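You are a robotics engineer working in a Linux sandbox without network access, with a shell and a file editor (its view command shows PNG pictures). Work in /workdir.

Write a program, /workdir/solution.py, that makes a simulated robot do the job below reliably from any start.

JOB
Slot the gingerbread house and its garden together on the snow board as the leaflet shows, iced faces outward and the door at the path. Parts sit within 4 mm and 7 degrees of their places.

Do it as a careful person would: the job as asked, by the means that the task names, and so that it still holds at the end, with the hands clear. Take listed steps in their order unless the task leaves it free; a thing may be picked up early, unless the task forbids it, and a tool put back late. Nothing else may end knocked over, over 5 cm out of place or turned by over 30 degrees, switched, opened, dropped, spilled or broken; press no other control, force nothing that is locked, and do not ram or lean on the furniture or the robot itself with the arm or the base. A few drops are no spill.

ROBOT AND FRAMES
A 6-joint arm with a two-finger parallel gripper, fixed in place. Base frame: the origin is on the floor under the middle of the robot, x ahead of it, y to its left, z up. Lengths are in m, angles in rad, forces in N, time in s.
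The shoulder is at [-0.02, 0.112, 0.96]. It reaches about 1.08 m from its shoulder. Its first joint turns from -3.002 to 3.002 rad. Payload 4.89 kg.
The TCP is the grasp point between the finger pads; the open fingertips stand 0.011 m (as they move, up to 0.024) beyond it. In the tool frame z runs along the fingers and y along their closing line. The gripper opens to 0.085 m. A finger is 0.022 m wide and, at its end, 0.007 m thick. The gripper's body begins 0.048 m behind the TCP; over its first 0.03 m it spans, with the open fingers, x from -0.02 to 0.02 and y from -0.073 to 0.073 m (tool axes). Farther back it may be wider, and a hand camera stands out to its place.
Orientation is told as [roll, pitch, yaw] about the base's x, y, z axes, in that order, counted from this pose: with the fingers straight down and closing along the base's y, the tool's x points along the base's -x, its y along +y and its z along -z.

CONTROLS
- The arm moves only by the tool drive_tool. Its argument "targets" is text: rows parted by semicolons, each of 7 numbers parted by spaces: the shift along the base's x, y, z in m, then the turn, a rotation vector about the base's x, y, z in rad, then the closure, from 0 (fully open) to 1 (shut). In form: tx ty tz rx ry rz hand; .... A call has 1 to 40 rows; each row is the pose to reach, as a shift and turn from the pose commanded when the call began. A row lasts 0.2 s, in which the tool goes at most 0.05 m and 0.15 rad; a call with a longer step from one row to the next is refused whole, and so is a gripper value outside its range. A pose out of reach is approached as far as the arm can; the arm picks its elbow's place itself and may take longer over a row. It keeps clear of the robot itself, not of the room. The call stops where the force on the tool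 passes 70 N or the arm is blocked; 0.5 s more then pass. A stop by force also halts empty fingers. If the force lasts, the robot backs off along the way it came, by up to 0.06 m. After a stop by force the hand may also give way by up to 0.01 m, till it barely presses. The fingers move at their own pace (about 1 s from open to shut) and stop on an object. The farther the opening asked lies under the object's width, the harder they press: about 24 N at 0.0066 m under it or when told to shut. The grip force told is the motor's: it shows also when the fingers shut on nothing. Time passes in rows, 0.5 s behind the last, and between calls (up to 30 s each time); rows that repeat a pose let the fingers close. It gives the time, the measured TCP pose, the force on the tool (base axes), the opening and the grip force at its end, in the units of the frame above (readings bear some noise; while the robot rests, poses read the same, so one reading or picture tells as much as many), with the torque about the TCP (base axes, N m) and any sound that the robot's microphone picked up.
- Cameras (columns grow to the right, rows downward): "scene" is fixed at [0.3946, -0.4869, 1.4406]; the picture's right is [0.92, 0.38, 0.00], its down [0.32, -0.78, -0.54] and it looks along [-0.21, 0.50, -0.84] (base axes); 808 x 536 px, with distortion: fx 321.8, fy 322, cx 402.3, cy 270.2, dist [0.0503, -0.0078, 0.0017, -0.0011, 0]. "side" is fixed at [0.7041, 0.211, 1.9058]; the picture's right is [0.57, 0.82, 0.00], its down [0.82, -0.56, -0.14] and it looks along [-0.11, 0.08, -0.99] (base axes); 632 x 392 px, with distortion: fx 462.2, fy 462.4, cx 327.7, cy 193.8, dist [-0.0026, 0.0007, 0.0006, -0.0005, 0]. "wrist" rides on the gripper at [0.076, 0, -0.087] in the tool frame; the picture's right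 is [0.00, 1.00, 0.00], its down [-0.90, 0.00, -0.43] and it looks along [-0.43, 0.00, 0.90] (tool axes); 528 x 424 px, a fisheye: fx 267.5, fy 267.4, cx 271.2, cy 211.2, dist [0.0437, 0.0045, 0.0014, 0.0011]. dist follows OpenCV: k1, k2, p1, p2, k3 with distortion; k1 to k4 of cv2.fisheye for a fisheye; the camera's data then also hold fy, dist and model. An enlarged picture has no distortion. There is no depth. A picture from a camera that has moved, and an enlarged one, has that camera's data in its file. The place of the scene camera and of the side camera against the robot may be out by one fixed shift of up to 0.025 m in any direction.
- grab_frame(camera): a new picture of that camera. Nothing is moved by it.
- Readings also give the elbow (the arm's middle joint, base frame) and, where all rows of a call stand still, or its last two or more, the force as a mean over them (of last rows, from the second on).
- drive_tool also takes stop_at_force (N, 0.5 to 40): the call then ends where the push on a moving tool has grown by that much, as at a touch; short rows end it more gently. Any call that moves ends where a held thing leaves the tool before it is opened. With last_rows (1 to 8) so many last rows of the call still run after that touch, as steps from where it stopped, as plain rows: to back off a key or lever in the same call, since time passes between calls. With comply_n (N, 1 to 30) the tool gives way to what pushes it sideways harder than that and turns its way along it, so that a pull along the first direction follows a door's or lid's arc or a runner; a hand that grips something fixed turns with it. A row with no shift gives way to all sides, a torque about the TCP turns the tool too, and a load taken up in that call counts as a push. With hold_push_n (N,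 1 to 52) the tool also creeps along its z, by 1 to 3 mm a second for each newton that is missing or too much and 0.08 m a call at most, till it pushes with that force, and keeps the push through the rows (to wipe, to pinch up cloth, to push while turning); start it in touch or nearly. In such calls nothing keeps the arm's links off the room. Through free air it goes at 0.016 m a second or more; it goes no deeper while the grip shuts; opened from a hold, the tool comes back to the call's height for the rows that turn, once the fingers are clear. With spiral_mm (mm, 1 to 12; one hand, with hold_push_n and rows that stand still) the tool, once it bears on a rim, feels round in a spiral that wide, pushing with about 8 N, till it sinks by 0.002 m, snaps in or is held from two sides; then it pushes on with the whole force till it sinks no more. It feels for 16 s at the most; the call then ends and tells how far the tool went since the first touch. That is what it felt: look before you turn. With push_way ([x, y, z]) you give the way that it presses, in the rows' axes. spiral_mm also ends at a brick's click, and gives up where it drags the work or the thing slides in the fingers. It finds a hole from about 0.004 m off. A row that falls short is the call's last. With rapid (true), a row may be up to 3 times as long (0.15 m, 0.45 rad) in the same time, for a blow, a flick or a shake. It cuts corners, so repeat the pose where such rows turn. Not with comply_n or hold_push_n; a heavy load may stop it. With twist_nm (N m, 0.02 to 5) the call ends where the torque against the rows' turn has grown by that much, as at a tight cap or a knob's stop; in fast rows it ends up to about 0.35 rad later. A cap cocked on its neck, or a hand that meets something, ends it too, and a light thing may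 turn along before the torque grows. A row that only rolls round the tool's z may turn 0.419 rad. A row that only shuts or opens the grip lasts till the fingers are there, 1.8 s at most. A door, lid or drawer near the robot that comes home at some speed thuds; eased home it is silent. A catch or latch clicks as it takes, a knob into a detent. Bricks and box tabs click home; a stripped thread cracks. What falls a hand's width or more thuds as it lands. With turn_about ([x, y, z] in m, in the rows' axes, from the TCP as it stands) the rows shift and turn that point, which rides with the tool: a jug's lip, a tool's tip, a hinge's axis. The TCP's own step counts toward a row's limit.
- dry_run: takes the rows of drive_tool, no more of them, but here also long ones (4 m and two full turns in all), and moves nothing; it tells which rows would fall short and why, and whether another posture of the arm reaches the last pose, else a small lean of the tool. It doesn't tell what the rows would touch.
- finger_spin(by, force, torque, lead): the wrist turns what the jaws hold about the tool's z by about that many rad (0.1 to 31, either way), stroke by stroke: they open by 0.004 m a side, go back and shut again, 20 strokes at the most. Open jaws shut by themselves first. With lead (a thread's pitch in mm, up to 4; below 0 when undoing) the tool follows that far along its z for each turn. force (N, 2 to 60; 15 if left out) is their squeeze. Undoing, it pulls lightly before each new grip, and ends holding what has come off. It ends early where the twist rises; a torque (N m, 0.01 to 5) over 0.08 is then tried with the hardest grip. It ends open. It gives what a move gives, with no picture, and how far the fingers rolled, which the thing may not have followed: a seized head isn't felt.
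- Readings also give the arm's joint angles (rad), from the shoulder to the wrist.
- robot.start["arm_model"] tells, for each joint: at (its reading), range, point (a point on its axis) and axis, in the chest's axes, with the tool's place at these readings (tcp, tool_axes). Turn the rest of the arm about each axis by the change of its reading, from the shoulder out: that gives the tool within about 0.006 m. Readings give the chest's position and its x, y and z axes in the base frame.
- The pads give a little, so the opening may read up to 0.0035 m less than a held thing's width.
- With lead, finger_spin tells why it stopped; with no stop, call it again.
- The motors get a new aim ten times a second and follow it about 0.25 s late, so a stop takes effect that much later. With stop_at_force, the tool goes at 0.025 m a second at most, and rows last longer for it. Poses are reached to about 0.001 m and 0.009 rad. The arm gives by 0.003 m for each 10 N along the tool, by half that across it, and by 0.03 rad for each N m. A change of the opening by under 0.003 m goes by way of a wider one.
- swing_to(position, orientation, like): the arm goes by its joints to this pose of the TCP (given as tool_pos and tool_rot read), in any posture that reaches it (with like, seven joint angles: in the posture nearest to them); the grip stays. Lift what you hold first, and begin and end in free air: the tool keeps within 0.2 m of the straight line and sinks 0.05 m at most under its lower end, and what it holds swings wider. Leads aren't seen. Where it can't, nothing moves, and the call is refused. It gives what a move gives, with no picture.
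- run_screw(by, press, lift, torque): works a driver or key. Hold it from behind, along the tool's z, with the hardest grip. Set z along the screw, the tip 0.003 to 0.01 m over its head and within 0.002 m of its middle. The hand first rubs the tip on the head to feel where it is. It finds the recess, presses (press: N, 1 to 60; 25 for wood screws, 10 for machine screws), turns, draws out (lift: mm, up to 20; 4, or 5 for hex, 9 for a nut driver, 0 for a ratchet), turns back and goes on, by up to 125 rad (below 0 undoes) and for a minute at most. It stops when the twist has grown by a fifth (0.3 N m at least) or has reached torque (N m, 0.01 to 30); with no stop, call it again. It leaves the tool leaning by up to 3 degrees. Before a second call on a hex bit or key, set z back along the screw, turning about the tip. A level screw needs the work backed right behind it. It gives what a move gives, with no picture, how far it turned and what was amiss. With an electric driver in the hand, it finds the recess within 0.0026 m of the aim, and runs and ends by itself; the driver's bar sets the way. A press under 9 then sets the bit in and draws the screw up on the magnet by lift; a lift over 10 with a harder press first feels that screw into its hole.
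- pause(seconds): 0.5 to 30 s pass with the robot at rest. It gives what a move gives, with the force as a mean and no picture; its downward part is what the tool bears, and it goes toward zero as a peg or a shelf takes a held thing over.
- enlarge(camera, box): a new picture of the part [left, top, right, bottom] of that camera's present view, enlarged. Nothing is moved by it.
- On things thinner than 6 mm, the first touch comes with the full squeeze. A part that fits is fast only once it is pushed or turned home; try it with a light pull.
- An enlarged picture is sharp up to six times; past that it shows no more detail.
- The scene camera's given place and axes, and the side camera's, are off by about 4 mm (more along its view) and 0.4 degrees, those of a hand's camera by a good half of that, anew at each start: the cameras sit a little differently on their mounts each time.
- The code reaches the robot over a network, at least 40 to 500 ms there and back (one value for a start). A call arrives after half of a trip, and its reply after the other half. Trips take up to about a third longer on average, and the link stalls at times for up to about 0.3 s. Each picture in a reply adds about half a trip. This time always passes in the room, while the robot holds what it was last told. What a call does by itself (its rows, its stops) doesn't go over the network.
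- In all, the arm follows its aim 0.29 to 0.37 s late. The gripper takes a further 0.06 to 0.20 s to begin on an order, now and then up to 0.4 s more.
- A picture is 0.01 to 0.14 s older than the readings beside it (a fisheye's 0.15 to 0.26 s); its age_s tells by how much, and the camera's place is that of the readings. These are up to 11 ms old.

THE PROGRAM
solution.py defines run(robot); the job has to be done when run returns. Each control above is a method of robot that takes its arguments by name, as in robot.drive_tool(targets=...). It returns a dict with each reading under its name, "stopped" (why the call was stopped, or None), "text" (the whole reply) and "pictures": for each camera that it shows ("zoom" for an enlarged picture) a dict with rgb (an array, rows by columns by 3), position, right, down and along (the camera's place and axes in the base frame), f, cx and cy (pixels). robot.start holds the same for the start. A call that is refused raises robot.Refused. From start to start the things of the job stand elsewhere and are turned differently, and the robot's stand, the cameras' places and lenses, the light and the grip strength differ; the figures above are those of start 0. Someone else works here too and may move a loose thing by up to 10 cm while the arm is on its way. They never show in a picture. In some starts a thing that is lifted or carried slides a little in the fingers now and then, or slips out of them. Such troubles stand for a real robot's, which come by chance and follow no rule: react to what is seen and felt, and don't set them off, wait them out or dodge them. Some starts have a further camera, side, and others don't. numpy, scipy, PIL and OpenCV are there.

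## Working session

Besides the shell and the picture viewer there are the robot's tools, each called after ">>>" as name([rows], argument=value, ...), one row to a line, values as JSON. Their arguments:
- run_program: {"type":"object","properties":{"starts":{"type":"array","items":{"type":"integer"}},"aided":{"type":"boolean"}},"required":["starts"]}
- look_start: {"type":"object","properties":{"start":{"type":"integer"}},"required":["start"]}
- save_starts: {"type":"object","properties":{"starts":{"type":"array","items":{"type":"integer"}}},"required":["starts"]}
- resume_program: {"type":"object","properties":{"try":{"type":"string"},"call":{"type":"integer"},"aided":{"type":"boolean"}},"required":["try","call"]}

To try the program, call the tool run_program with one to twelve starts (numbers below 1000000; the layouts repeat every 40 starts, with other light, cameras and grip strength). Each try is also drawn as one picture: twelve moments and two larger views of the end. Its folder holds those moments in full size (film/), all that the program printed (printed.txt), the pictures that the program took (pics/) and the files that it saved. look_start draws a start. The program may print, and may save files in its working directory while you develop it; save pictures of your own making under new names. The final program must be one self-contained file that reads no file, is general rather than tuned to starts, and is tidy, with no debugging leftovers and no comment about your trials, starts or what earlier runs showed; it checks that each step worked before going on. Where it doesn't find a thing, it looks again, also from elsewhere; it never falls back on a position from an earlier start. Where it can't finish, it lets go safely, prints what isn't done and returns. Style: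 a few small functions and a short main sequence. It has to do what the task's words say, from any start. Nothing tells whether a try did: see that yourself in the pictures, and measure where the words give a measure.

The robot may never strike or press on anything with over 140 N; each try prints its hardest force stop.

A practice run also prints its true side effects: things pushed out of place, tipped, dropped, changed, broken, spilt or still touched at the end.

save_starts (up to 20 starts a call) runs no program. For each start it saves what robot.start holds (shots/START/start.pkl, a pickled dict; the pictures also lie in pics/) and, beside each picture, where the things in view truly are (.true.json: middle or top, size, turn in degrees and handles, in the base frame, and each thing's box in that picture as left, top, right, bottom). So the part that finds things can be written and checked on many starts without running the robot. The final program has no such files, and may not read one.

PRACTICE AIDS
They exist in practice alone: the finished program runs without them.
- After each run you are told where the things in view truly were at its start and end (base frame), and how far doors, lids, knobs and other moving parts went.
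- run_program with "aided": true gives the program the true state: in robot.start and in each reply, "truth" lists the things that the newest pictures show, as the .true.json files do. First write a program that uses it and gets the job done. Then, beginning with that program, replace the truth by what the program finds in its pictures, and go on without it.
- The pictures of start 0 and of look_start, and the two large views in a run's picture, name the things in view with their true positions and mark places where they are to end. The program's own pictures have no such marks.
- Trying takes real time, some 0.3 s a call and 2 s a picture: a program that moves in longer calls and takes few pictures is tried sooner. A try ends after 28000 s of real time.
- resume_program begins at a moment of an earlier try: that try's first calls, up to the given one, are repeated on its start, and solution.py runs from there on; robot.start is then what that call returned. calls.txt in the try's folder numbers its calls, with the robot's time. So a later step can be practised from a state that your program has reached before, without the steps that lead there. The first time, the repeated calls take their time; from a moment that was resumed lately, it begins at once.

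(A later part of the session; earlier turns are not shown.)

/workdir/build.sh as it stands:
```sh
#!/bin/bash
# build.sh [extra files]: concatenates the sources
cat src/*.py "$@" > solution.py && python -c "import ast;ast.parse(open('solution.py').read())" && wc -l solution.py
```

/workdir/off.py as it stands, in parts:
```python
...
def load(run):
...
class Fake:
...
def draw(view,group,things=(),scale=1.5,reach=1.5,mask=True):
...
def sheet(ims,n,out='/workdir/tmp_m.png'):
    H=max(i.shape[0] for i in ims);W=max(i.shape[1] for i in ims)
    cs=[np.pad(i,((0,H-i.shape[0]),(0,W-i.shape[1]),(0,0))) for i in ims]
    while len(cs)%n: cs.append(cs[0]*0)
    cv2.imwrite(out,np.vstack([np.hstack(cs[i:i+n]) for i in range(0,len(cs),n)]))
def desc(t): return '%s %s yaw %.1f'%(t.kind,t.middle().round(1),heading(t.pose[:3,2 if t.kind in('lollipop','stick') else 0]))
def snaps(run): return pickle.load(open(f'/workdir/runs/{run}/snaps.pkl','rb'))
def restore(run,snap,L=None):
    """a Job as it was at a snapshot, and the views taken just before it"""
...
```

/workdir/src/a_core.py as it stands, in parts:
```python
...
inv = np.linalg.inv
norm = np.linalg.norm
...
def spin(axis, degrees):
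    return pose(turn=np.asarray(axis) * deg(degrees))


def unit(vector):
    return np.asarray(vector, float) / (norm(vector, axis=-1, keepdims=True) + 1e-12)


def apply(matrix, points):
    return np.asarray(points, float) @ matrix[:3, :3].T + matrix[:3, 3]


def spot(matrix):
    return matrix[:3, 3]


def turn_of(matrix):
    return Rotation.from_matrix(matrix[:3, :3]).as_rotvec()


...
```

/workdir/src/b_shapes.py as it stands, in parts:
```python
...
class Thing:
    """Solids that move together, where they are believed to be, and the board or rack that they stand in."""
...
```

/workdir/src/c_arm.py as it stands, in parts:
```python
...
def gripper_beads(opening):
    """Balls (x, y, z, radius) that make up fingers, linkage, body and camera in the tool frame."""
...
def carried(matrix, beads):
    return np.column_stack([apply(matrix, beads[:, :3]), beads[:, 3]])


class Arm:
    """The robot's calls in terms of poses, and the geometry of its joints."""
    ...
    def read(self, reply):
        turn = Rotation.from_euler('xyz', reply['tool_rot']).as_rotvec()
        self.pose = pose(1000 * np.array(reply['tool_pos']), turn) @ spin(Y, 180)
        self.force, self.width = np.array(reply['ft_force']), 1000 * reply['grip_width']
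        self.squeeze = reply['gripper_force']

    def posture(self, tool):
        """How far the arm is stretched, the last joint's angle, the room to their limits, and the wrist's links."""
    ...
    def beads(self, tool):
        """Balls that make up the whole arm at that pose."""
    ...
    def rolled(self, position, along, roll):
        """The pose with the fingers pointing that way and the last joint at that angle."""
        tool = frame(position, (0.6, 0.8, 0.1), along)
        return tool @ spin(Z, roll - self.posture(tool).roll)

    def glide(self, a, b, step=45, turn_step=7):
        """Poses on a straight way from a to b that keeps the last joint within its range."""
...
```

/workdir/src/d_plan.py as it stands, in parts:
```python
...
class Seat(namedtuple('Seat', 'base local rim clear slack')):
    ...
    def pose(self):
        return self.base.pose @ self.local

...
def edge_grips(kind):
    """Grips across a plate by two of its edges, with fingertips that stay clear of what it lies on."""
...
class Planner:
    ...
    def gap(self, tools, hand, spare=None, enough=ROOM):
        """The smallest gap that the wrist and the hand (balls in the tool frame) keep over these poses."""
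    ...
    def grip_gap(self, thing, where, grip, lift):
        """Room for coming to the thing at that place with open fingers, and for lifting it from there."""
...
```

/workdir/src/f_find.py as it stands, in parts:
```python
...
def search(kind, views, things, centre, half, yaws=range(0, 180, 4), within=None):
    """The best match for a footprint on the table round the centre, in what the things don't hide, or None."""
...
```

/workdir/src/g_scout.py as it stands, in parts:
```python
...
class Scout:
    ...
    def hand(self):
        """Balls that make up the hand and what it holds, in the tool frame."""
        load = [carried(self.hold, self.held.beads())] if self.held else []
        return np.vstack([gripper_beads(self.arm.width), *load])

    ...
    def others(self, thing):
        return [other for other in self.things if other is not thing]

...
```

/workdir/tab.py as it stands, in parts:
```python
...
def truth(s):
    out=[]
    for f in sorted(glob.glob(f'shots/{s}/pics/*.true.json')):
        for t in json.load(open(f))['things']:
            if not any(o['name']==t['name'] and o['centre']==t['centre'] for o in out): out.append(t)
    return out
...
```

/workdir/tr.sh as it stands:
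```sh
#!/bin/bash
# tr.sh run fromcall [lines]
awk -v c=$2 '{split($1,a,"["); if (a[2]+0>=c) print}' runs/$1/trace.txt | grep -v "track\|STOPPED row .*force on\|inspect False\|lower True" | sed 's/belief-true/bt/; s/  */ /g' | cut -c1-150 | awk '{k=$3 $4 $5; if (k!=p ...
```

```bash
cd /workdir; ./tr.sh 021_start10 436 24; echo; ./tr.sh 021_start1 480 20
```

```text
[440 t878] sits False [1.74 2.74 0.57] [-3.82 2.43 -0. ] bt [0.1 0.2 0.8] tilt 5
[442 t882] sits False [1.62 2.74 0.69] [-3.81 2.25 -0. ] bt [0.1 0.2 0.9] tilt 5
[452 t901] straighten held thing True
[458 t910] sits True [-1.31 -2.17 0.55] [ 3.03 -1.83 -0. ] bt [0.8 0.1 0.8] tilt 3
[458 t910] inspect True
[458 t910] do DONE lollipop cpu 13
[458 t910] direct lollipop [793. 284.6 748.8] yaw -39.2: lean 28>53 cpu 0.5
[461 t920] check_place True moved [ 0.19 -0.17 0.06] [ 0.36 -0.08 -0. ] bt [ 0.9 0.1 -0.4] tilt 81
[467 t929] close_on True width 18.1 squeeze 11.8 force [-0.7 0. 3.2]
[468 t931] showing_pose from hover [73. 90.] cpu 1.3
[471 t939] follow lollipop met 0.42 2
[471 t939] check_hold met 0.31 moved [-0.98 -0.25 0.31] [ 131.92 2.26 -120.35] w 18.1 sq 11.7 bt [ -8.1 -16.2 20.6] tilt 0
[476 t956] check_hold met 0.77 moved [-0. -0.05 -0.02] [-0.03 -0. 0. ] w 18.1 sq 12.2 bt [-16.4 9.9 -19.5] tilt 96
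[485 t968] check_hold met 0.76 moved [ 0. -0.03 -0.02] [-0.02 -0. 0. ] w 18.1 sq 11.9 bt [-15.5 10.1 -20.1] tilt 96
[485 t968] sits True [-0.1 0.99 -0.27] [-0.01 -0.25 0.18] bt [-15.5 10.1 -20.1] tilt 96
[487 t972] put True on board
[493 t984] follow lollipop met 0.13 2
[495 t988] follow lollipop met 0.09 3
[511 t1050] confirm True lollipop [571.4 232.2 765.8] yaw 160.2 bt [ 0.7 -0. 1.8] tilt 81
[511 t1050] lost found lollipop [571.4 232.2 765.8] yaw 160.2 z-axis [-0.94 0.34 0.11] y-axis [-0.34 -0.94 -0.01] bt [ 0.7 -0. 1.8] tilt 81 cpu 112
[511 t1050] direct lollipop [571.4 232.2 765.8] yaw 160.2: lean 28>56 cpu 0.4
[515 t1072] check_place True moved [1.08 0.19 0.43] [ 2.22 -2.61 -0. ] bt [-0.2 -0.6 -0.1] tilt 81
[519 t1079] close_on True width 18.0 squeeze 11.6 force [-2.3 -0.6 4.6]
[520 t1081] showing_pose from hover [86. 45.] cpu 0.9

[482 t1011] follow lollipop met 0.58 2
[482 t1011] check_hold met 0.58 moved [0.03 0.04 0.03] [-0.01 -0. 0.03] w 17.9 sq 15.8 bt [ 0.1 -0.3 0.4] tilt 1
[482 t1011] sits True [ 0.32 -0.18 0.92] [ 0.07 -0.03 -0.16] bt [ 0.1 -0.3 0.4] tilt 1
[484 t1016] put True on board
[490 t1028] sits True [-0.39 -0.35 1.07] [ 0.5 -0.55 -0. ] bt [-0. 0.2 1.5] tilt 1
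[490 t1028] inspect True
[490 t1028] do DONE lollipop cpu 10
[490 t1028] direct lollipop [664.2 -62.4 748.8] yaw 114.0: lean 28>52 cpu 1.2
[494 t1042] check_place True moved [0.22 0.34 0.57] [ -0.02 -16.88 0.34] bt [-1.6 1.9 -5.8] tilt 81
[494 t1042] direct lollipop [663.7 -62. 748.7] yaw 114.0: lean 0>63 cpu 0.8
[496 t1045] check_place True moved [-0.06 -0.01 0.07] [ 0.02 -0.42 0. ] bt [-1.6 2. -5.8] tilt 81
[499 t1051] close_on True width 17.7 squeeze 15.4 force [0.2 0.1 0.4]
[500 t1053] showing_pose from hover [ 83. 106.] cpu 1.0
[504 t1062] check_hold met 0.88 moved [-1.5 0.43 -0.18] [ 1.17 17.88 7.6 ] w 17.7 sq 15.8 bt [0.3 0.6 0.4] tilt 81
[504 t1062] put False on board
```

```bash
cd /workdir; python - <<'E'
exec(open('off.py').read())
L=load('021_start8')
for i in (151,152): print(L[i][2]['text'][:900]); print()
L=load('021_start10'); S=snaps('021_start10')
s=[s for s in S if s['call']==471][0]
job,V=restore('021_start10',s,L); t=job.held
i=467; a=Arm(Fake(L)); a.read(L[i][2]); place=[s for s in S if s['label']=='check_place' and s['call']<467][-1]
first=inv(a.pose)@place['things'][s['held']][1]
t.pose=V[0].tool@first
sheet([draw(v,[t],job.others(t),scale=600/v.rgb.shape[1]) for v in V],2)
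E
```

```text
time_s: 358.6
tool_pos: [0.3074, 0.4862, 0.7582]
tool_rot: [-1.477, 0.178, 1.599]
ft_force: [0.7, 1.0, -0.3]
ft_torque: [0.0, -0.01, -0.01]
grip_width: 0.0192
gripper_force: 0.0
joint angles: [1.276, 1.293, 0.0, 1.78, 4.344, 2.822, -1.463]
elbow: [0.1722, 0.3918, 1.0755]
out of reach, approached as far as the arm can: row 35 (row 35: the arm would meet the robot's body; short by 0.007 m and 0.087 rad)
joints allow a turn about the tool's z of: [0.873, 0.0]
chest position: [0.0001, 0.0001, 0.96]
chest axes: [[1.0, 0.0, 0.0], [0.0, 1.0, 0.0], [0.0, 0.0, 1.0]]

time_s: 359.8
tool_pos: [0.3075, 0.4864, 0.7582]
tool_rot: [-1.477, 0.178, 1.599]
ft_force: [0.0, 0.2, 0.4]
ft_torque: [0.01, 0.0, -0.01]
grip_width: 0.0192
gripper_force: 0.1
joint angles: [1.276, 1.293, 0.0, 1.78, 4.344, 2.822, -1.464]
elbow: [0.1722, 0.3918, 1.0755]
out of reach, approached as far as the arm can: row 1 (row 1: the arm would meet the robot's body; short by 0.009 m and 0.0 rad)
joints allow a turn about the tool's z of: [0.873, 0.0]
chest position: [0.0001, 0.0001, 0.96]
chest axes: [[1.0, 0.0, 0.0], [0.0, 1.0, 0.0], [0.0, 0.0, 1.0]]
```

View /workdir/tmp_m.png

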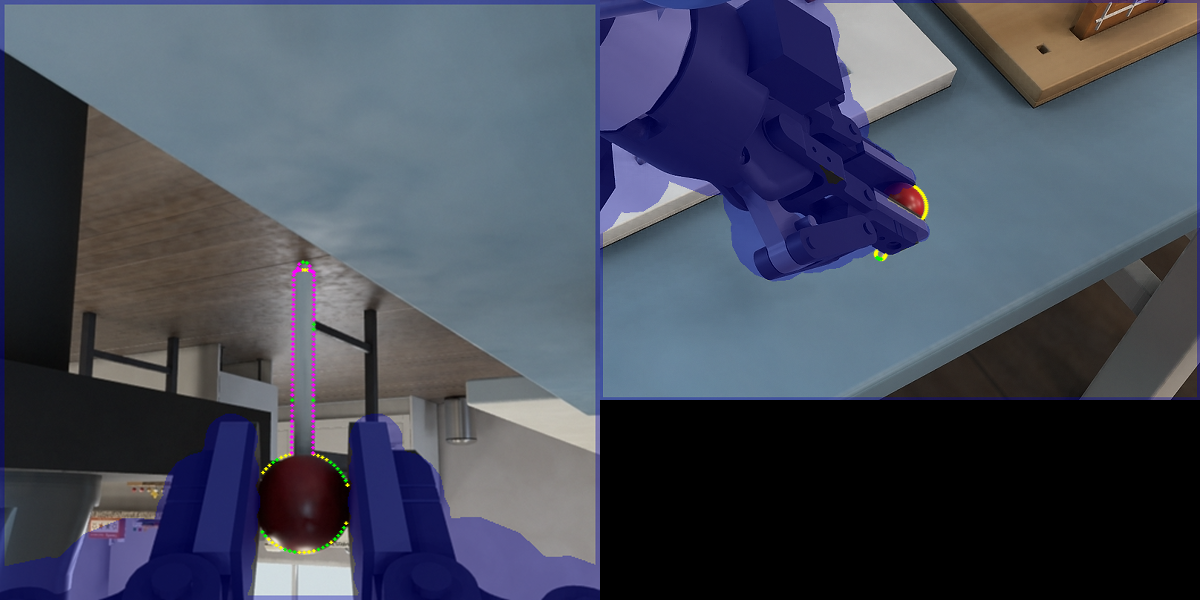

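```bash
cd /workdir; ./tr.sh 021_start4 395 14; python - <<'E'
exec(open('off.py').read())
run='021_start4'
L=load(run); S=snaps(run)
ims=[]
for s in [s for s in S if s['label']=='check_hold' and 400<s['call']<425][:2]:
    job,V=restore(run,s,L); t=job.held
    ims+=[draw(v,[t],job.others(t),scale=450/v.rgb.shape[1]) for v in V]
sheet(ims,4)
E
```

```text
[395 t830] close_on True width 18.1 squeeze 14.5 force [0.7 0.8 1.3]
[396 t832] showing_pose from hover [91. 0.] cpu 1.2
[399 t840] follow lollipop met 0.57 2
[399 t840] check_hold met 0.57 moved [0.11 0.31 0.05] [1.15 0.69 0.41] w 18.1 sq 14.1 bt [-1. 6.1 -0. ] tilt 17
[402 t845] check_hold met 0.80 moved [-0.02 0.04 -0.01] [0.09 0.03 0.01] w 18.1 sq 14.7 bt [-1.1 5.5 0.4] tilt 16
[408 t856] lower False at [0.48 0.46 9.84] [-0.17 -0.26 0.08] dF [0.3 0.9 2.7]
[409 t857] showing_pose from hover [91. 0.] cpu 1.3
[412 t862] follow lollipop met 0.58 2
[412 t862] check_hold met 0.58 moved [-0.03 -0.03 0.05] [-0.1 -0.03 -0. ] w 18.1 sq 13.9 bt [-0.3 5.8 -0.3] tilt 17
[415 t866] check_hold met 0.82 moved [-0.04 0.04 0.01] [-0.14 0.03 0.02] w 18.1 sq 14.5 bt [-0.8 6.3 -0. ] tilt 17
[419 t875] lower False at [-0.36 -0.58 9.21] [-0.46 -0.29 0.02] dF [ 0.5 -0.5 -1.4]
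[421 t875] check_hold met 0.87 moved [0.05 0.09 0.11] [ 0.03 -0.01 0.01] w 18.1 sq 13.2 bt [-0. 6.8 -0.5] tilt 19
[421 t875] sits False [ 0.15 -1. 9.31] [-0.46 -0.34 -0.04] bt [-0. 6.8 -0.5] tilt 19
[422 t878] showing_pose from hover [91. 0.] cpu 1.4
```

View /workdir/tmp_m.png

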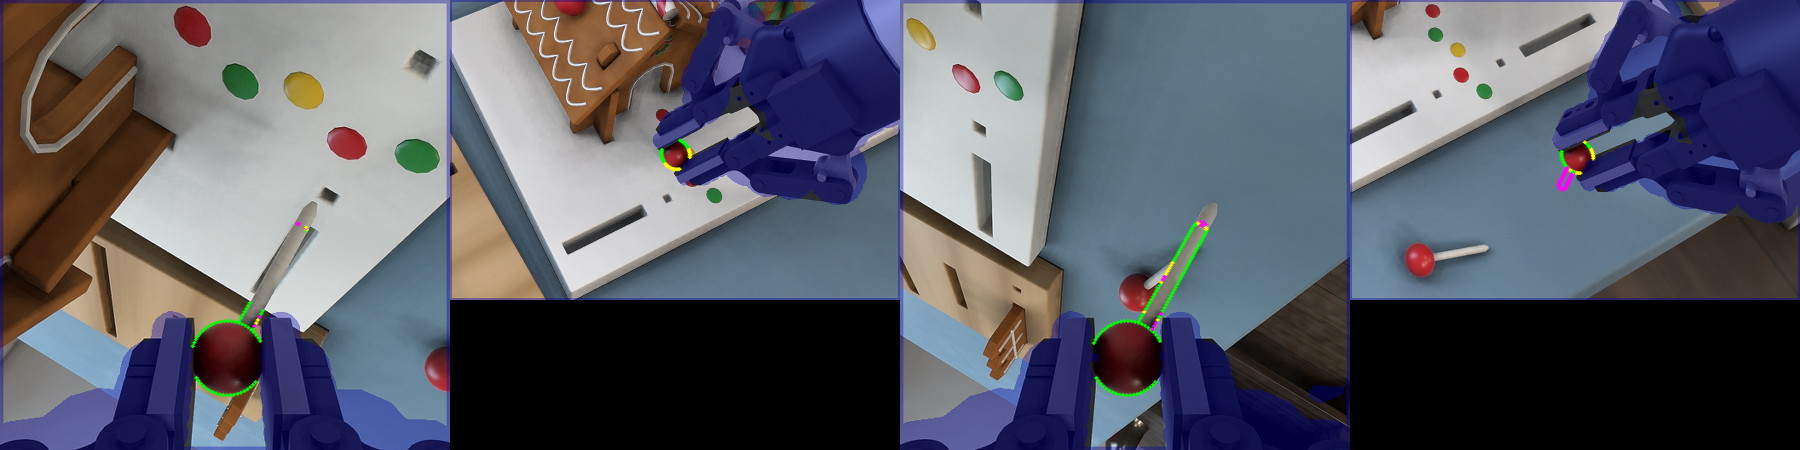

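```bash
cd /workdir; python - <<'E'
exec(open('off.py').read())
run='021_start0'
L=load(run); S=snaps(run)
s=[s for s in S if s['label']=='lost'][-1]
job,V=restore(run,s,L); t=job.things[-1]; print(desc(t), job.planner.level)
P=job.planner
for g in list(edge_grips(t.kind))[:24]:
    tool=t.pose@g.tool; hand=gripper_beads(g.opening)
    b=carried(tool,hand)
    print(np.round(np.degrees(np.arccos(-tool[2,2]))), 'slack %.0f'%job.arm.posture(tool).slack,'table %.1f'%job.table.gap(b,5),[(o.kind,round(o.gap(b,5),1)) for o in job.things if o.gap(b,5)<5], '%.1f'%P.grip_gap(t,t.pose,g,t.lift))
import json
for s in range(40):
    T=[]
    for f in glob.glob(f'shots/{s}/pics/*.true.json')+glob.glob(f'shots/{s}/*.true.json'):
        d=json.load(open(f)); d=d['things'] if isinstance(d,dict) else d
        T+=[(tuple(round(1000*v) for v in x['centre']),x['tilt']) for x in d if 'lolli' in x['name']]
    T=set(T)
    if any(abs(t[1]-81)>1 for t in T): print(s,T)
E
cat probe3.py | head -40
```

```text
pointed fir [480.2 187.9 743.8] yaw 101.6 739.8689422951697
30.0 slack -27 table 4.0 [] -inf
30.0 slack -27 table 4.0 [] -inf
30.0 slack -28 table 5.0 [] -inf
30.0 slack -28 table 5.0 [] -inf
30.0 slack -13 table 4.0 [] -inf
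30.0 slack 231 table 4.0 [] 4.0
30.0 slack -13 table 5.0 [] -inf
30.0 slack 231 table 5.0 [] 5.0
45.0 slack -49 table 3.9 [] -inf
45.0 slack -49 table 3.9 [] -inf
45.0 slack -49 table 4.9 [] -inf
45.0 slack -49 table 4.9 [] -inf
45.0 slack -15 table 3.9 [('board', np.float64(3.5)), ('forked fir', np.float64(1.5))] -inf
45.0 slack 269 table 3.9 [] 3.2
45.0 slack -15 table 4.9 [('board', np.float64(4.5)), ('forked fir', np.float64(1.5))] -inf
45.0 slack 269 table 4.9 [] 3.7
60.0 slack -28 table 3.4 [] -inf
60.0 slack -28 table 3.4 [] -inf
60.0 slack -28 table 4.4 [] -inf
60.0 slack -28 table 4.4 [] -inf
60.0 slack -17 table -16.5 [('board', np.float64(-19.8)), ('forked fir', np.float64(-18.4))] -inf
60.0 slack 208 table 3.4 [('board', np.float64(-1.4)), ('forked fir', np.float64(-18.4))] -18.4
60.0 slack -17 table -15.5 [('board', np.float64(-20.8)), ('forked fir', np.float64(-17.7))] -inf
60.0 slack 208 table 4.4 [('board', np.float64(-0.4)), ('forked fir', np.float64(-17.7))] -17.7
17 {((716, 344, 753), 104), ((882, 72, 746), 81)}
34 {((718, 515, 755), 58), ((637, -27, 746), 81)}

def _run(robot):
    job = Job(robot); job.survey(); arm = job.arm
    step = STEPS[9]; thing = job.candidates('lollipop')[0]
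    B = job.board.pose[:3, :3]
    out = {}
    for k in range(25):
        mode = k % 5
        choices = [g for g in grips(thing) if g.tool[2, 0] < -0.4] if k == 0 else [g for g in grips(thing) if 0.6 < -(thing.pose @ g.tool)[2, 2] < 0.8][k::7]
        grip, seat = job.planner.transfer(thing, job.seats(step), choices) if k == 0 else job.planner.transfer(thing, [s for s in job.seats(step) if apart(s.pose, thing.pose)[1] < 20], choices)
        assert job.pick(thing, grip)
        for offset in TRIES:
            job.travel(job.showing_pose(seat)); job.check_hold(seat.base)
            job.travel(pose(seat.lift) @ seat.pose @ inv(job.hold)); job.check_hold(seat.base)
            if job.insert(seat, offset): break
        tip = apply(seat.pose, (0, 0, -46))
        def go(side, tilt, down):
            goal = pose(tip + side * B[:, 0] - down * Z) @ spin(B[:, 1], tilt) @ pose(-tip) @ seat.pose
            arm.move(goal @ inv(job.hold), step=1)
        if mode == 1: go(0, 3, 0)
        if mode == 2: go(0, 0, -2); go(0.8, 0, -2); go(0.8, 0, 0.5); go(0.8, 1.5, 0.5)
        if mode == 3: go(0, 0, 1.2)
        if mode == 4: go(0, 0, -2); go(1.5, 0, -2); go(1.5, 0, 0.5)
        f = arm.force
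        job.let_go(seat)
        job.inspect(thing, seat.pose)
        T = _STATE['truth']; T = T['things'] if isinstance(T, dict) else T
        x = min(T, key=lambda x: norm(1000 * np.array(x['centre']) - spot(seat.pose) + 18 * Z))
        d = (thing.pose[:3, 2] @ B)[:2] * 57.3
        out.setdefault(mode, []).append('%d(%.0f,%.0f)' % (x['tilt'], *d))
        _say('mode', mode, out[mode][-1], f)
    for m in out: print(m, *out[m])
```

```bash
cd /workdir; cat > probe4.py <<'E'

def run(robot):
    import pickle
    arm = Arm(robot); chance = np.random.default_rng(1); out = []
    start = arm.pose
    while len(out) < 420:
        at = chance.uniform((290, -450, 755), (900, 750, 1000))
        lean, az = chance.uniform(40, 100), chance.uniform(0, 360)
        along = (spin(Z, az) @ spin(Y, 180 - lean))[:3, 2]
        tool = arm.rolled(at, along, chance.uniform(-170, 170))
        p = arm.posture(tool)
        if p.slack < -3: continue
        side = unit(p.beads[1, :3] - p.beads[3, :3])
        if along @ side > -0.6 and p.span > 400 and chance.random() < 0.85: continue
        mid = arm.rolled(at + 100 * Z, -Z, p.roll)
        poses = arm.glide(start, mid, 150, 30) + arm.glide(mid, tool, 45, 4)
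        if len(poses) > 40 or min(arm.posture(q).slack for q in poses) < -3: continue
        turns = [turn_of(q @ inv(start)) for q in poses]
        rows = [' '.join('%.5f' % v for v in (*(spot(q) - spot(start)) / 1000, *t, 0.7)) for q, t in zip(poses, turns)]
        try: text = robot.dry_run(targets='; '.join(rows))['text']
        except robot.Refused as e: text = 'REFUSED %s' % e
        out.append((poses, text))
    pickle.dump(out, open('probe.pkl', 'wb'))
    print(out[0][1])
E
./build.sh probe4.py
```

```text
1715 solution.py
```

>>> run_program(starts=[8])

```text
start 8: the program ran to its end; ended at 157 s after 420 calls; force stops 0; side effects: none; picture: runs/022_start8/film.png
truly, at the start (base frame, m): gingerbread side wall middle [0.62, 0.62, 0.782], turned -103.0 degrees; gingerbread door gable middle [0.669, 0.609, 0.801], turned -103.0 degrees; gingerbread roof panel middle [0.702, 0.825, 0.752], turned -53.0 degrees; gingerbread fence middle [0.523, 0.642, 0.767], turned -103.0 degrees; forked fir half middle [0.572, 0.631, 0.783], turned -103.0 degrees; red lollipop middle [0.428, 0.402, 0.746], turned -87.0 degrees; gingerbread side wall middle [0.663, 0.072, 0.782], turned -79.0 degrees; gingerbread window gable middle [0.712, 0.082, 0.801], turned -79.0 degrees; gingerbread roof panel middle [0.596, -0.134, 0.752], turned -175.0 degrees; gingerbread fence middle [0.565, 0.052, 0.767], turned -79.0 degrees; pointed fir half middle [0.614, 0.062, 0.785], turned -79.0 degrees; red lollipop middle [0.446, -0.065, 0.746], turned 19.0 degrees; peppermint stick middle [0.438, 0.029, 0.754], turned -25.0 degrees; grooved snow board middle [0.59, 0.35, 0.748], turned -90.0 degrees; wooden rest middle [0.438, 0.029, 0.747],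 turned -25.0 degrees; biscuit rack middle [0.638, 0.067, 0.748], turned -79.0 degrees
truly, at the end (base frame, m): gingerbread side wall middle [0.62, 0.62, 0.782], turned -103.0 degrees; gingerbread door gable middle [0.669, 0.609, 0.801], turned -103.0 degrees; gingerbread roof panel middle [0.702, 0.825, 0.752], turned -53.0 degrees; gingerbread fence middle [0.523, 0.642, 0.767], turned -103.0 degrees; forked fir half middle [0.572, 0.631, 0.783], turned -103.0 degrees; red lollipop middle [0.428, 0.402, 0.746], turned -87.0 degrees; gingerbread side wall middle [0.663, 0.072, 0.782], turned -79.0 degrees; gingerbread window gable middle [0.712, 0.082, 0.801], turned -79.0 degrees; gingerbread roof panel middle [0.596, -0.134, 0.752], turned -175.0 degrees; gingerbread fence middle [0.565, 0.052, 0.767], turned -79.0 degrees; pointed fir half middle [0.614, 0.062, 0.785], turned -79.0 degrees; red lollipop middle [0.446, -0.065, 0.746], turned 19.0 degrees; peppermint stick middle [0.438, 0.029, 0.754], turned -25.0 degrees; grooved snow board middle [0.59, 0.35, 0.748], turned -90.0 degrees; wooden rest middle [0.438, 0.029, 0.747], turned -25.0 degrees; biscuit rack middle [0.638, 0.067, 0.748], turned -79.0 degrees
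every row is in reach
```

```bash
cd /workdir; cat > t35.py <<'E'
exec(open('off.py').read())
import re,collections
out=pickle.load(open('runs/022_start8/probe.pkl','rb'))
class F: start=pickle.load(open('shots/8/start.pkl','rb'))
arm=Arm(F)
def selfgap(tool):
    B=arm.beads(tool); n=len(gripper_beads(arm.width)); hand=B[:n]; links=B[n+2:]
    cam=carried(tool,np.array([[75,0,-99,0.]]))
    d=lambda a,b:(norm(a[:,None,:3]-b[None,:,:3],axis=2)-a[:,None,3]-b[None,:,3]).min()
    return d(hand[-4:],links[:2]),d(hand[-4:],links[-9:]),d(hand[:-4],links[-9:]),d(hand,links[2:-9]),Thing('stand',pose(arm.shoulder)).gap(B[:n+4],200)
ok=[];bad=[]
for poses,text in out:
    if 'every row' in text: ok.append(np.min([selfgap(p) for p in poses[-3:]],0)); continue
    m=re.search(r'row (\d+): ([^;)]*)',text)
    if not m: print(text[:200]); continue
    p=poses[int(m[1])-1]; P=arm.posture(p); side=unit(P.beads[1,:3]-P.beads[3,:3])
    print(m[2][:40],'span %.0f slack %.0f roll %.0f a.s %.2f'%(P.span,P.slack,P.roll,p[:3,2]@side),np.round(selfgap(p)),spot(p).round())
ok=np.array(ok); print(len(ok)); print(np.sort(ok,0)[:8].round())
L=load('021_start8'); arm=Arm(Fake(L)); arm.read(L[152][2]); print(np.round(selfgap(arm.pose)))
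E
python t35.py | cut -c1-140 | sort | tail -60
```

```text
joint 6 at its end (1 is at the shoulder span 404 slack 6 roll 168 a.s 0.00 [143. 173.  83. 340. 200.] [ 537. -113.  877.]
joint 6 at its end (1 is at the shoulder span 410 slack 15 roll 163 a.s 0.00 [145. 175.  83. 273. 200.] [ 414. -135. 1039.]
joint 6 at its end (1 is at the shoulder span 437 slack 34 roll -154 a.s 0.00 [129. 150.  83. 367. 200.] [363. 427. 880.]
joint 6 at its end (1 is at the shoulder span 449 slack 15 roll 164 a.s -0.24 [134. 156.  71. 300. 200.] [760. -26. 856.]
joint 6 at its end (1 is at the shoulder span 453 slack 35 roll 153 a.s 0.10 [151. 187.  88. 375. 200.] [ 594. -100.  900.]
joint 6 at its end (1 is at the shoulder span 457 slack 62 roll 140 a.s 0.00 [147. 184.  83. 383. 200.] [ 537. -273.  864.]
joint 6 at its end (1 is at the shoulder span 458 slack 40 roll 151 a.s -0.00 [147. 180.  83. 323. 200.] [ 470. -154. 1048.]
joint 6 at its end (1 is at the shoulder span 459 slack 73 roll 135 a.s -0.00 [146. 185.  83. 295. 200.] [ 399. -223. 1079.]
joint 6 at its end (1 is at the shoulder span 459 slack 79 roll -132 a.s -0.47 [ 91.  91.  58. 384. 200.] [401. 447. 912.]
joint 6 at its end (1 is at the shoulder span 464 slack 20 roll 161 a.s 0.00 [145. 176.  83. 351. 200.] [ 520. -182.  990.]
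joint 6 at its end (1 is at the shoulder span 465 slack 123 roll 84 a.s 0.54 [147. 207. 108. 300. 200.] [ 355. -379.  846.]
joint 6 at its end (1 is at the shoulder span 467 slack 30 roll -156 a.s 0.00 [129. 151.  83. 369. 200.] [451. 351. 944.]
joint 6 at its end (1 is at the shoulder span 467 slack 65 roll 139 a.s -0.00 [146. 184.  83. 349. 200.] [ 482. -231. 1013.]
joint 6 at its end (1 is at the shoulder span 473 slack 6 roll 168 a.s 0.00 [144. 173.  83. 384. 200.] [ 582. -174.  906.]
joint 6 at its end (1 is at the shoulder span 475 slack 56 roll -143 a.s 0.00 [123. 142.  83. 373. 200.] [320. 457. 960.]
joint 6 at its end (1 is at the shoulder span 478 slack 62 roll -140 a.s -0.15 [114. 127.  76. 333. 200.] [ 320.  348. 1077.]
joint 6 at its end (1 is at the shoulder span 484 slack 17 roll 163 a.s 0.00 [145. 176.  83. 388. 200.] [ 591. -169.  917.]
joint 6 at its end (1 is at the shoulder span 490 slack 4 roll -169 a.s 0.00 [135. 160.  83. 363. 200.] [ 389.  385. 1017.]
joint 6 at its end (1 is at the shoulder span 506 slack 76 roll -125 a.s -0.70 [ 64.  64.  40. 336. 200.] [430. 231. 893.]
joint 6 at its end (1 is at the shoulder span 509 slack 66 roll 138 a.s 0.00 [146. 184.  83. 388. 200.] [ 439. -394.  990.]
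joint 6 at its end (1 is at the shoulder span 513 slack 43 roll -150 a.s 0.00 [126. 147.  83. 385. 200.] [299. 493. 995.]
joint 6 at its end (1 is at the shoulder span 523 slack 79 roll 122 a.s 0.69 [166. 226. 115. 280. 200.] [528.  93. 959.]
joint 6 at its end (1 is at the shoulder span 534 slack 4 roll -169 a.s 0.00 [136. 160.  83. 402. 200.] [525. 359. 969.]
joint 6 at its end (1 is at the shoulder span 535 slack 36 roll -153 a.s 0.00 [128. 150.  83. 397. 200.] [476. 397. 992.]
joint 6 at its end (1 is at the shoulder span 537 slack 108 roll 117 a.s 0.11 [146. 192.  89. 264. 200.] [ 379. -248. 1045.]
joint 6 at its end (1 is at the shoulder span 559 slack 55 roll -144 a.s 0.00 [123. 143.  83. 413. 200.] [312. 584. 918.]
joint 6 at its end (1 is at the shoulder span 561 slack 75 roll 134 a.s -0.35 [129. 157.  65. 377. 200.] [ 710. -440.  969.]
joint 6 at its end (1 is at the shoulder span 576 slack 7 roll 168 a.s 0.00 [144. 173.  83. 397. 200.] [ 636.  -61. 1059.]
joint 6 at its end (1 is at the shoulder span 593 slack 13 roll 164 a.s 0.00 [144. 175.  83. 409. 200.] [ 647. -196. 1031.]
joint 6 at its end (1 is at the shoulder span 594 slack 33 roll -154 a.s 0.00 [129. 150.  83. 412. 200.] [404. 546. 984.]
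joint 6 at its end (1 is at the shoulder span 614 slack 19 roll -161 a.s 0.00 [132. 155.  83. 413. 200.] [491. 519. 966.]
joint 6 at its end (1 is at the shoulder span 652 slack 55 roll -144 a.s 0.00 [123. 143.  83. 412. 200.] [510. 569. 939.]
joint 6 at its end (1 is at the shoulder span 655 slack 106 roll -109 a.s -0.60 [ 59.  59.  50. 332. 200.] [387. 434. 949.]
joint 6 at its end (1 is at the shoulder span 699 slack 34 roll -154 a.s 0.00 [128. 150.  83. 401. 200.] [ 534.  553. 1049.]
joint 6 at its end (1 is at the shoulder span 732 slack 40 roll 151 a.s 0.00 [147. 180.  83. 401. 200.] [ 759. -350. 1013.]
joint 6 at its end (1 is at the shoulder span 756 slack 61 roll -139 a.s 0.00 [120. 140.  83. 407. 200.] [504. 719. 897.]
joint 6 at its end (1 is at the shoulder span 761 slack 29 roll 156 a.s 0.00 [146. 178.  83. 402. 200.] [ 839. -309.  942.]
joint 6 at its end (1 is at the shoulder span 772 slack 45 roll 145 a.s 0.00 [147. 182.  83. 375. 200.] [ 709. -441. 1096.]
joint 6 at its end (1 is at the shoulder span 790 slack 27 roll 151 a.s 0.00 [147. 180.  83. 367. 200.] [ 779. -373. 1088.]
the arm would meet the robot's body span 255 slack 5 roll 61 a.s -0.89 [ 47.  47.   5. 216. 119.] [341. 294. 920.]
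the arm would meet the robot's body span 263 slack 13 roll 53 a.s -0.88 [ 43.  43.   8. 232. 118.] [464. -95. 998.]
the arm would meet the robot's body span 286 slack 17 roll 107 a.s 0.89 [165. 219. 114. 183. -13.] [ 570. -158.  825.]
the arm would meet the robot's body span 295 slack 33 roll 88 a.s 0.83 [157. 211. 101. 156.  -6.] [ 582. -124.  833.]
the arm would meet the robot's body span 309 slack 17 roll -112 a.s -0.89 [ 37.  10.   6. 213. 173.] [ 493. -156.  994.]
the arm would meet the robot's body span 346 slack 23 roll 59 a.s -0.87 [ 50.  50.   9. 289. 175.] [ 353. -403.  939.]
the arm would meet the robot's body span 388 slack 26 roll 35 a.s -0.86 [ 31.  31.  14. 316. 200.] [ 517. -113.  951.]
the arm would meet the robot's body span 407 slack 23 roll -104 a.s -0.87 [ 31.  31.  12. 349. 200.] [367. 389. 815.]
the arm would meet the robot's body span 418 slack 10 roll 36 a.s -0.92 [ 19.  19.   6. 265. 176.] [567. 172. 803.]
the arm would meet the robot's body span 426 slack 19 roll 55 a.s -0.89 [ 43.  43.   7. 295. 200.] [ 518. -350.  883.]
the arm would meet the robot's body span 464 slack 32 roll 56 a.s -0.84 [ 53.  53.  15. 371. 200.] [389. 491. 982.]
the arm would meet the robot's body span 484 slack 21 roll 29 a.s -0.88 [ 21.  21.  15. 319. 200.] [ 417. -330.  949.]
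the arm would meet the robot's body span 521 slack 36 roll -149 a.s -0.83 [ 72.  16.   5. 226. 200.] [660. 204. 879.]
the arm would meet the robot's body span 542 slack 27 roll 77 a.s -0.86 [ 67.  67.  15. 401. 200.] [547. 348. 889.]
the arm would meet the robot's body span 621 slack 24 roll -104 a.s -0.87 [ 31.  31.  13. 404. 200.] [485. 537. 853.]
the arm would meet the robot's body span 640 slack 31 roll -141 a.s -0.85 [ 65.  65.  15. 404. 200.] [ 736. -135.  779.]
the arm would meet the robot's body span 666 slack 22 roll 81 a.s -0.88 [ 66.  66.  13. 335. 200.] [801. 307. 779.]
the arm would meet the robot's body span 693 slack 25 roll 42 a.s -0.87 [ 36.  36.  11. 340. 200.] [715. -17. 787.]
the arm would meet the robot's body span 719 slack 24 roll -131 a.s -0.87 [ 55.  55.  10. 384. 200.] [765. 187. 848.]
the arm would meet the robot's body span 732 slack 21 roll 55 a.s -0.88 [ 45.  45.   8. 345. 200.] [781. 105. 957.]
the arm would meet the robot's body span 734 slack 22 roll -131 a.s -0.88 [ 54.  54.   8. 386. 200.] [796. 198. 984.]
```

```bash
cd /workdir; python t35.py | cut -c1-140 | grep -v "^joint 6\|would meet" | tail -30; python t35.py | grep "would meet" | wc -l;  python t35.py | grep -c "^joint 6"
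```

```text
joint 3 at its end (1 is at the shoulder span 739 slack 13 roll -164 a.s -0.77 [ 89.  89.  31. 394. 200.] [842.  85. 914.]
353
[[-41. -41. -11.  50.  10.]
 [-38. -38. -11.  72.  37.]
 [-36. -38.  -9.  84.  50.]
 [-32. -36.  -7. 112.  65.]
 [-30. -32.  -1. 117.  66.]
 [-29. -30.   1. 137.  69.]
 [-26. -29.   2. 145.  70.]
 [-26. -26.   3. 147.  72.]]
[ 10. -47. -21. 221. 200.]
21
45
```

```bash
cd /workdir; cat > t35.py <<'E'
exec(open('off.py').read())
import re,collections
out=pickle.load(open('runs/022_start8/probe.pkl','rb'))
class F: start=pickle.load(open('shots/8/start.pkl','rb'))
arm=Arm(F)
def feat(p):
    B=arm.beads(p); P=arm.posture(p); side=unit(P.beads[1,:3]-P.beads[3,:3]); fore=unit(B[-9,:3]-B[-1,:3])
    A,E=B[-1,:3],B[-9,:3]
    def seg(q): t=np.clip((q-A)@fore,0,392); return norm(q-A-t*fore)
    return p[:3,2]@side, p[:3,2]@fore, seg(apply(p,(0,0,-100))), seg(apply(p,(0,0,-140))), seg(apply(p,(0,0,-40))),p[2,2]
ok=[];bad=[]
for poses,text in out:
    if text.startswith('every row'): ok+=[feat(p) for p in poses[-4:]]; continue
    m=re.search(r'row (\d+): ([^;)]*)',text)
    if m and 'meet' in m[2]: bad.append(feat(poses[int(m[1])-1]))
    elif 'every row' in text: print(text)
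ok=np.array(ok);bad=np.array(bad); print(bad[np.argsort(bad[:,2])]); print(ok[np.argsort(ok[:,2])][:14]); print((ok[:,0]<-0.83).sum())
L=load('021_start8'); arm=Arm(Fake(L)); arm.read(L[152][2]); print(np.array(feat(arm.pose)))
E
python t35.py
```

```text
[[ -0.83  -0.19 109.28 100.08 143.6   -0.02]
 [ -0.92  -0.32 114.05 111.94 138.31  -0.29]
 [ -0.89  -0.31 115.71 111.17 142.63  -0.21]
 [ -0.89  -0.41 118.84 118.06 142.82  -0.37]
 [ -0.89  -0.43 120.08 118.97 144.29  -0.34]
 [ -0.88  -0.04 120.93 119.58 145.29  -0.39]
 [ -0.88   0.18 120.97 119.61 145.34  -0.37]
 [ -0.88  -0.48 121.31 119.86 145.75  -0.35]
 [ -0.88   0.08 121.35 119.89 145.79  -0.44]
 [ -0.88  -0.46 121.39 119.92 145.84  -0.36]
 [ -0.87  -0.48 121.88 120.27 146.42  -0.41]
 [ -0.87  -0.41 121.93 120.31 146.48  -0.48]
 [ -0.87   0.1  122.57 120.77 147.24  -0.39]
 [ -0.87  -0.19 122.72 120.89 147.42  -0.47]
 [ -0.87   0.17 122.81 120.95 147.52  -0.28]
 [ -0.86  -0.36 123.61 121.53 148.46  -0.5 ]
 [ -0.86  -0.21 124.01 121.82 148.94  -0.48]
 [ -0.85  -0.19 125.99 123.27 151.28  -0.5 ]
 [ -0.84  -0.48 126.45 123.61 151.83  -0.51]
 [  0.83  -0.12 270.19 231.5  328.69  -0.26]
 [  0.89  -0.25 282.59 243.85 340.7   -0.32]]
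[[ -0.87  -0.11  91.65  84.93 126.9   -0.11]
 [ -0.87  -0.15  98.29  90.87 132.8   -0.15]
 [ -0.86  -0.19 105.06  97.11 138.69  -0.18]
 [ -0.91  -0.25 106.98 102.37 136.11  -0.13]
 [ -0.96  -0.18 107.77 110.17 129.73  -0.28]
 [ -0.83  -0.17 108.05  98.75 142.77  -0.1 ]
 [ -0.83  -0.18 109.    99.7  143.51  -0.15]
 [ -0.95  -0.21 109.95 111.71 132.31  -0.32]
 [ -0.94  -0.07 110.27 111.93 132.68  -0.29]
 [ -0.94   0.08 110.35 111.99 132.78  -0.31]
 [ -0.94  -0.34 110.89 112.37 133.41  -0.28]
 [ -0.91  -0.28 111.   106.63 138.86  -0.16]
 [ -0.94  -0.22 111.49 112.8  134.13  -0.33]
 [ -0.94  -0.35 111.69 112.94 134.36  -0.26]]
134
[ -0.95  -0.11  77.34  75.41 111.13  -0.09]
```

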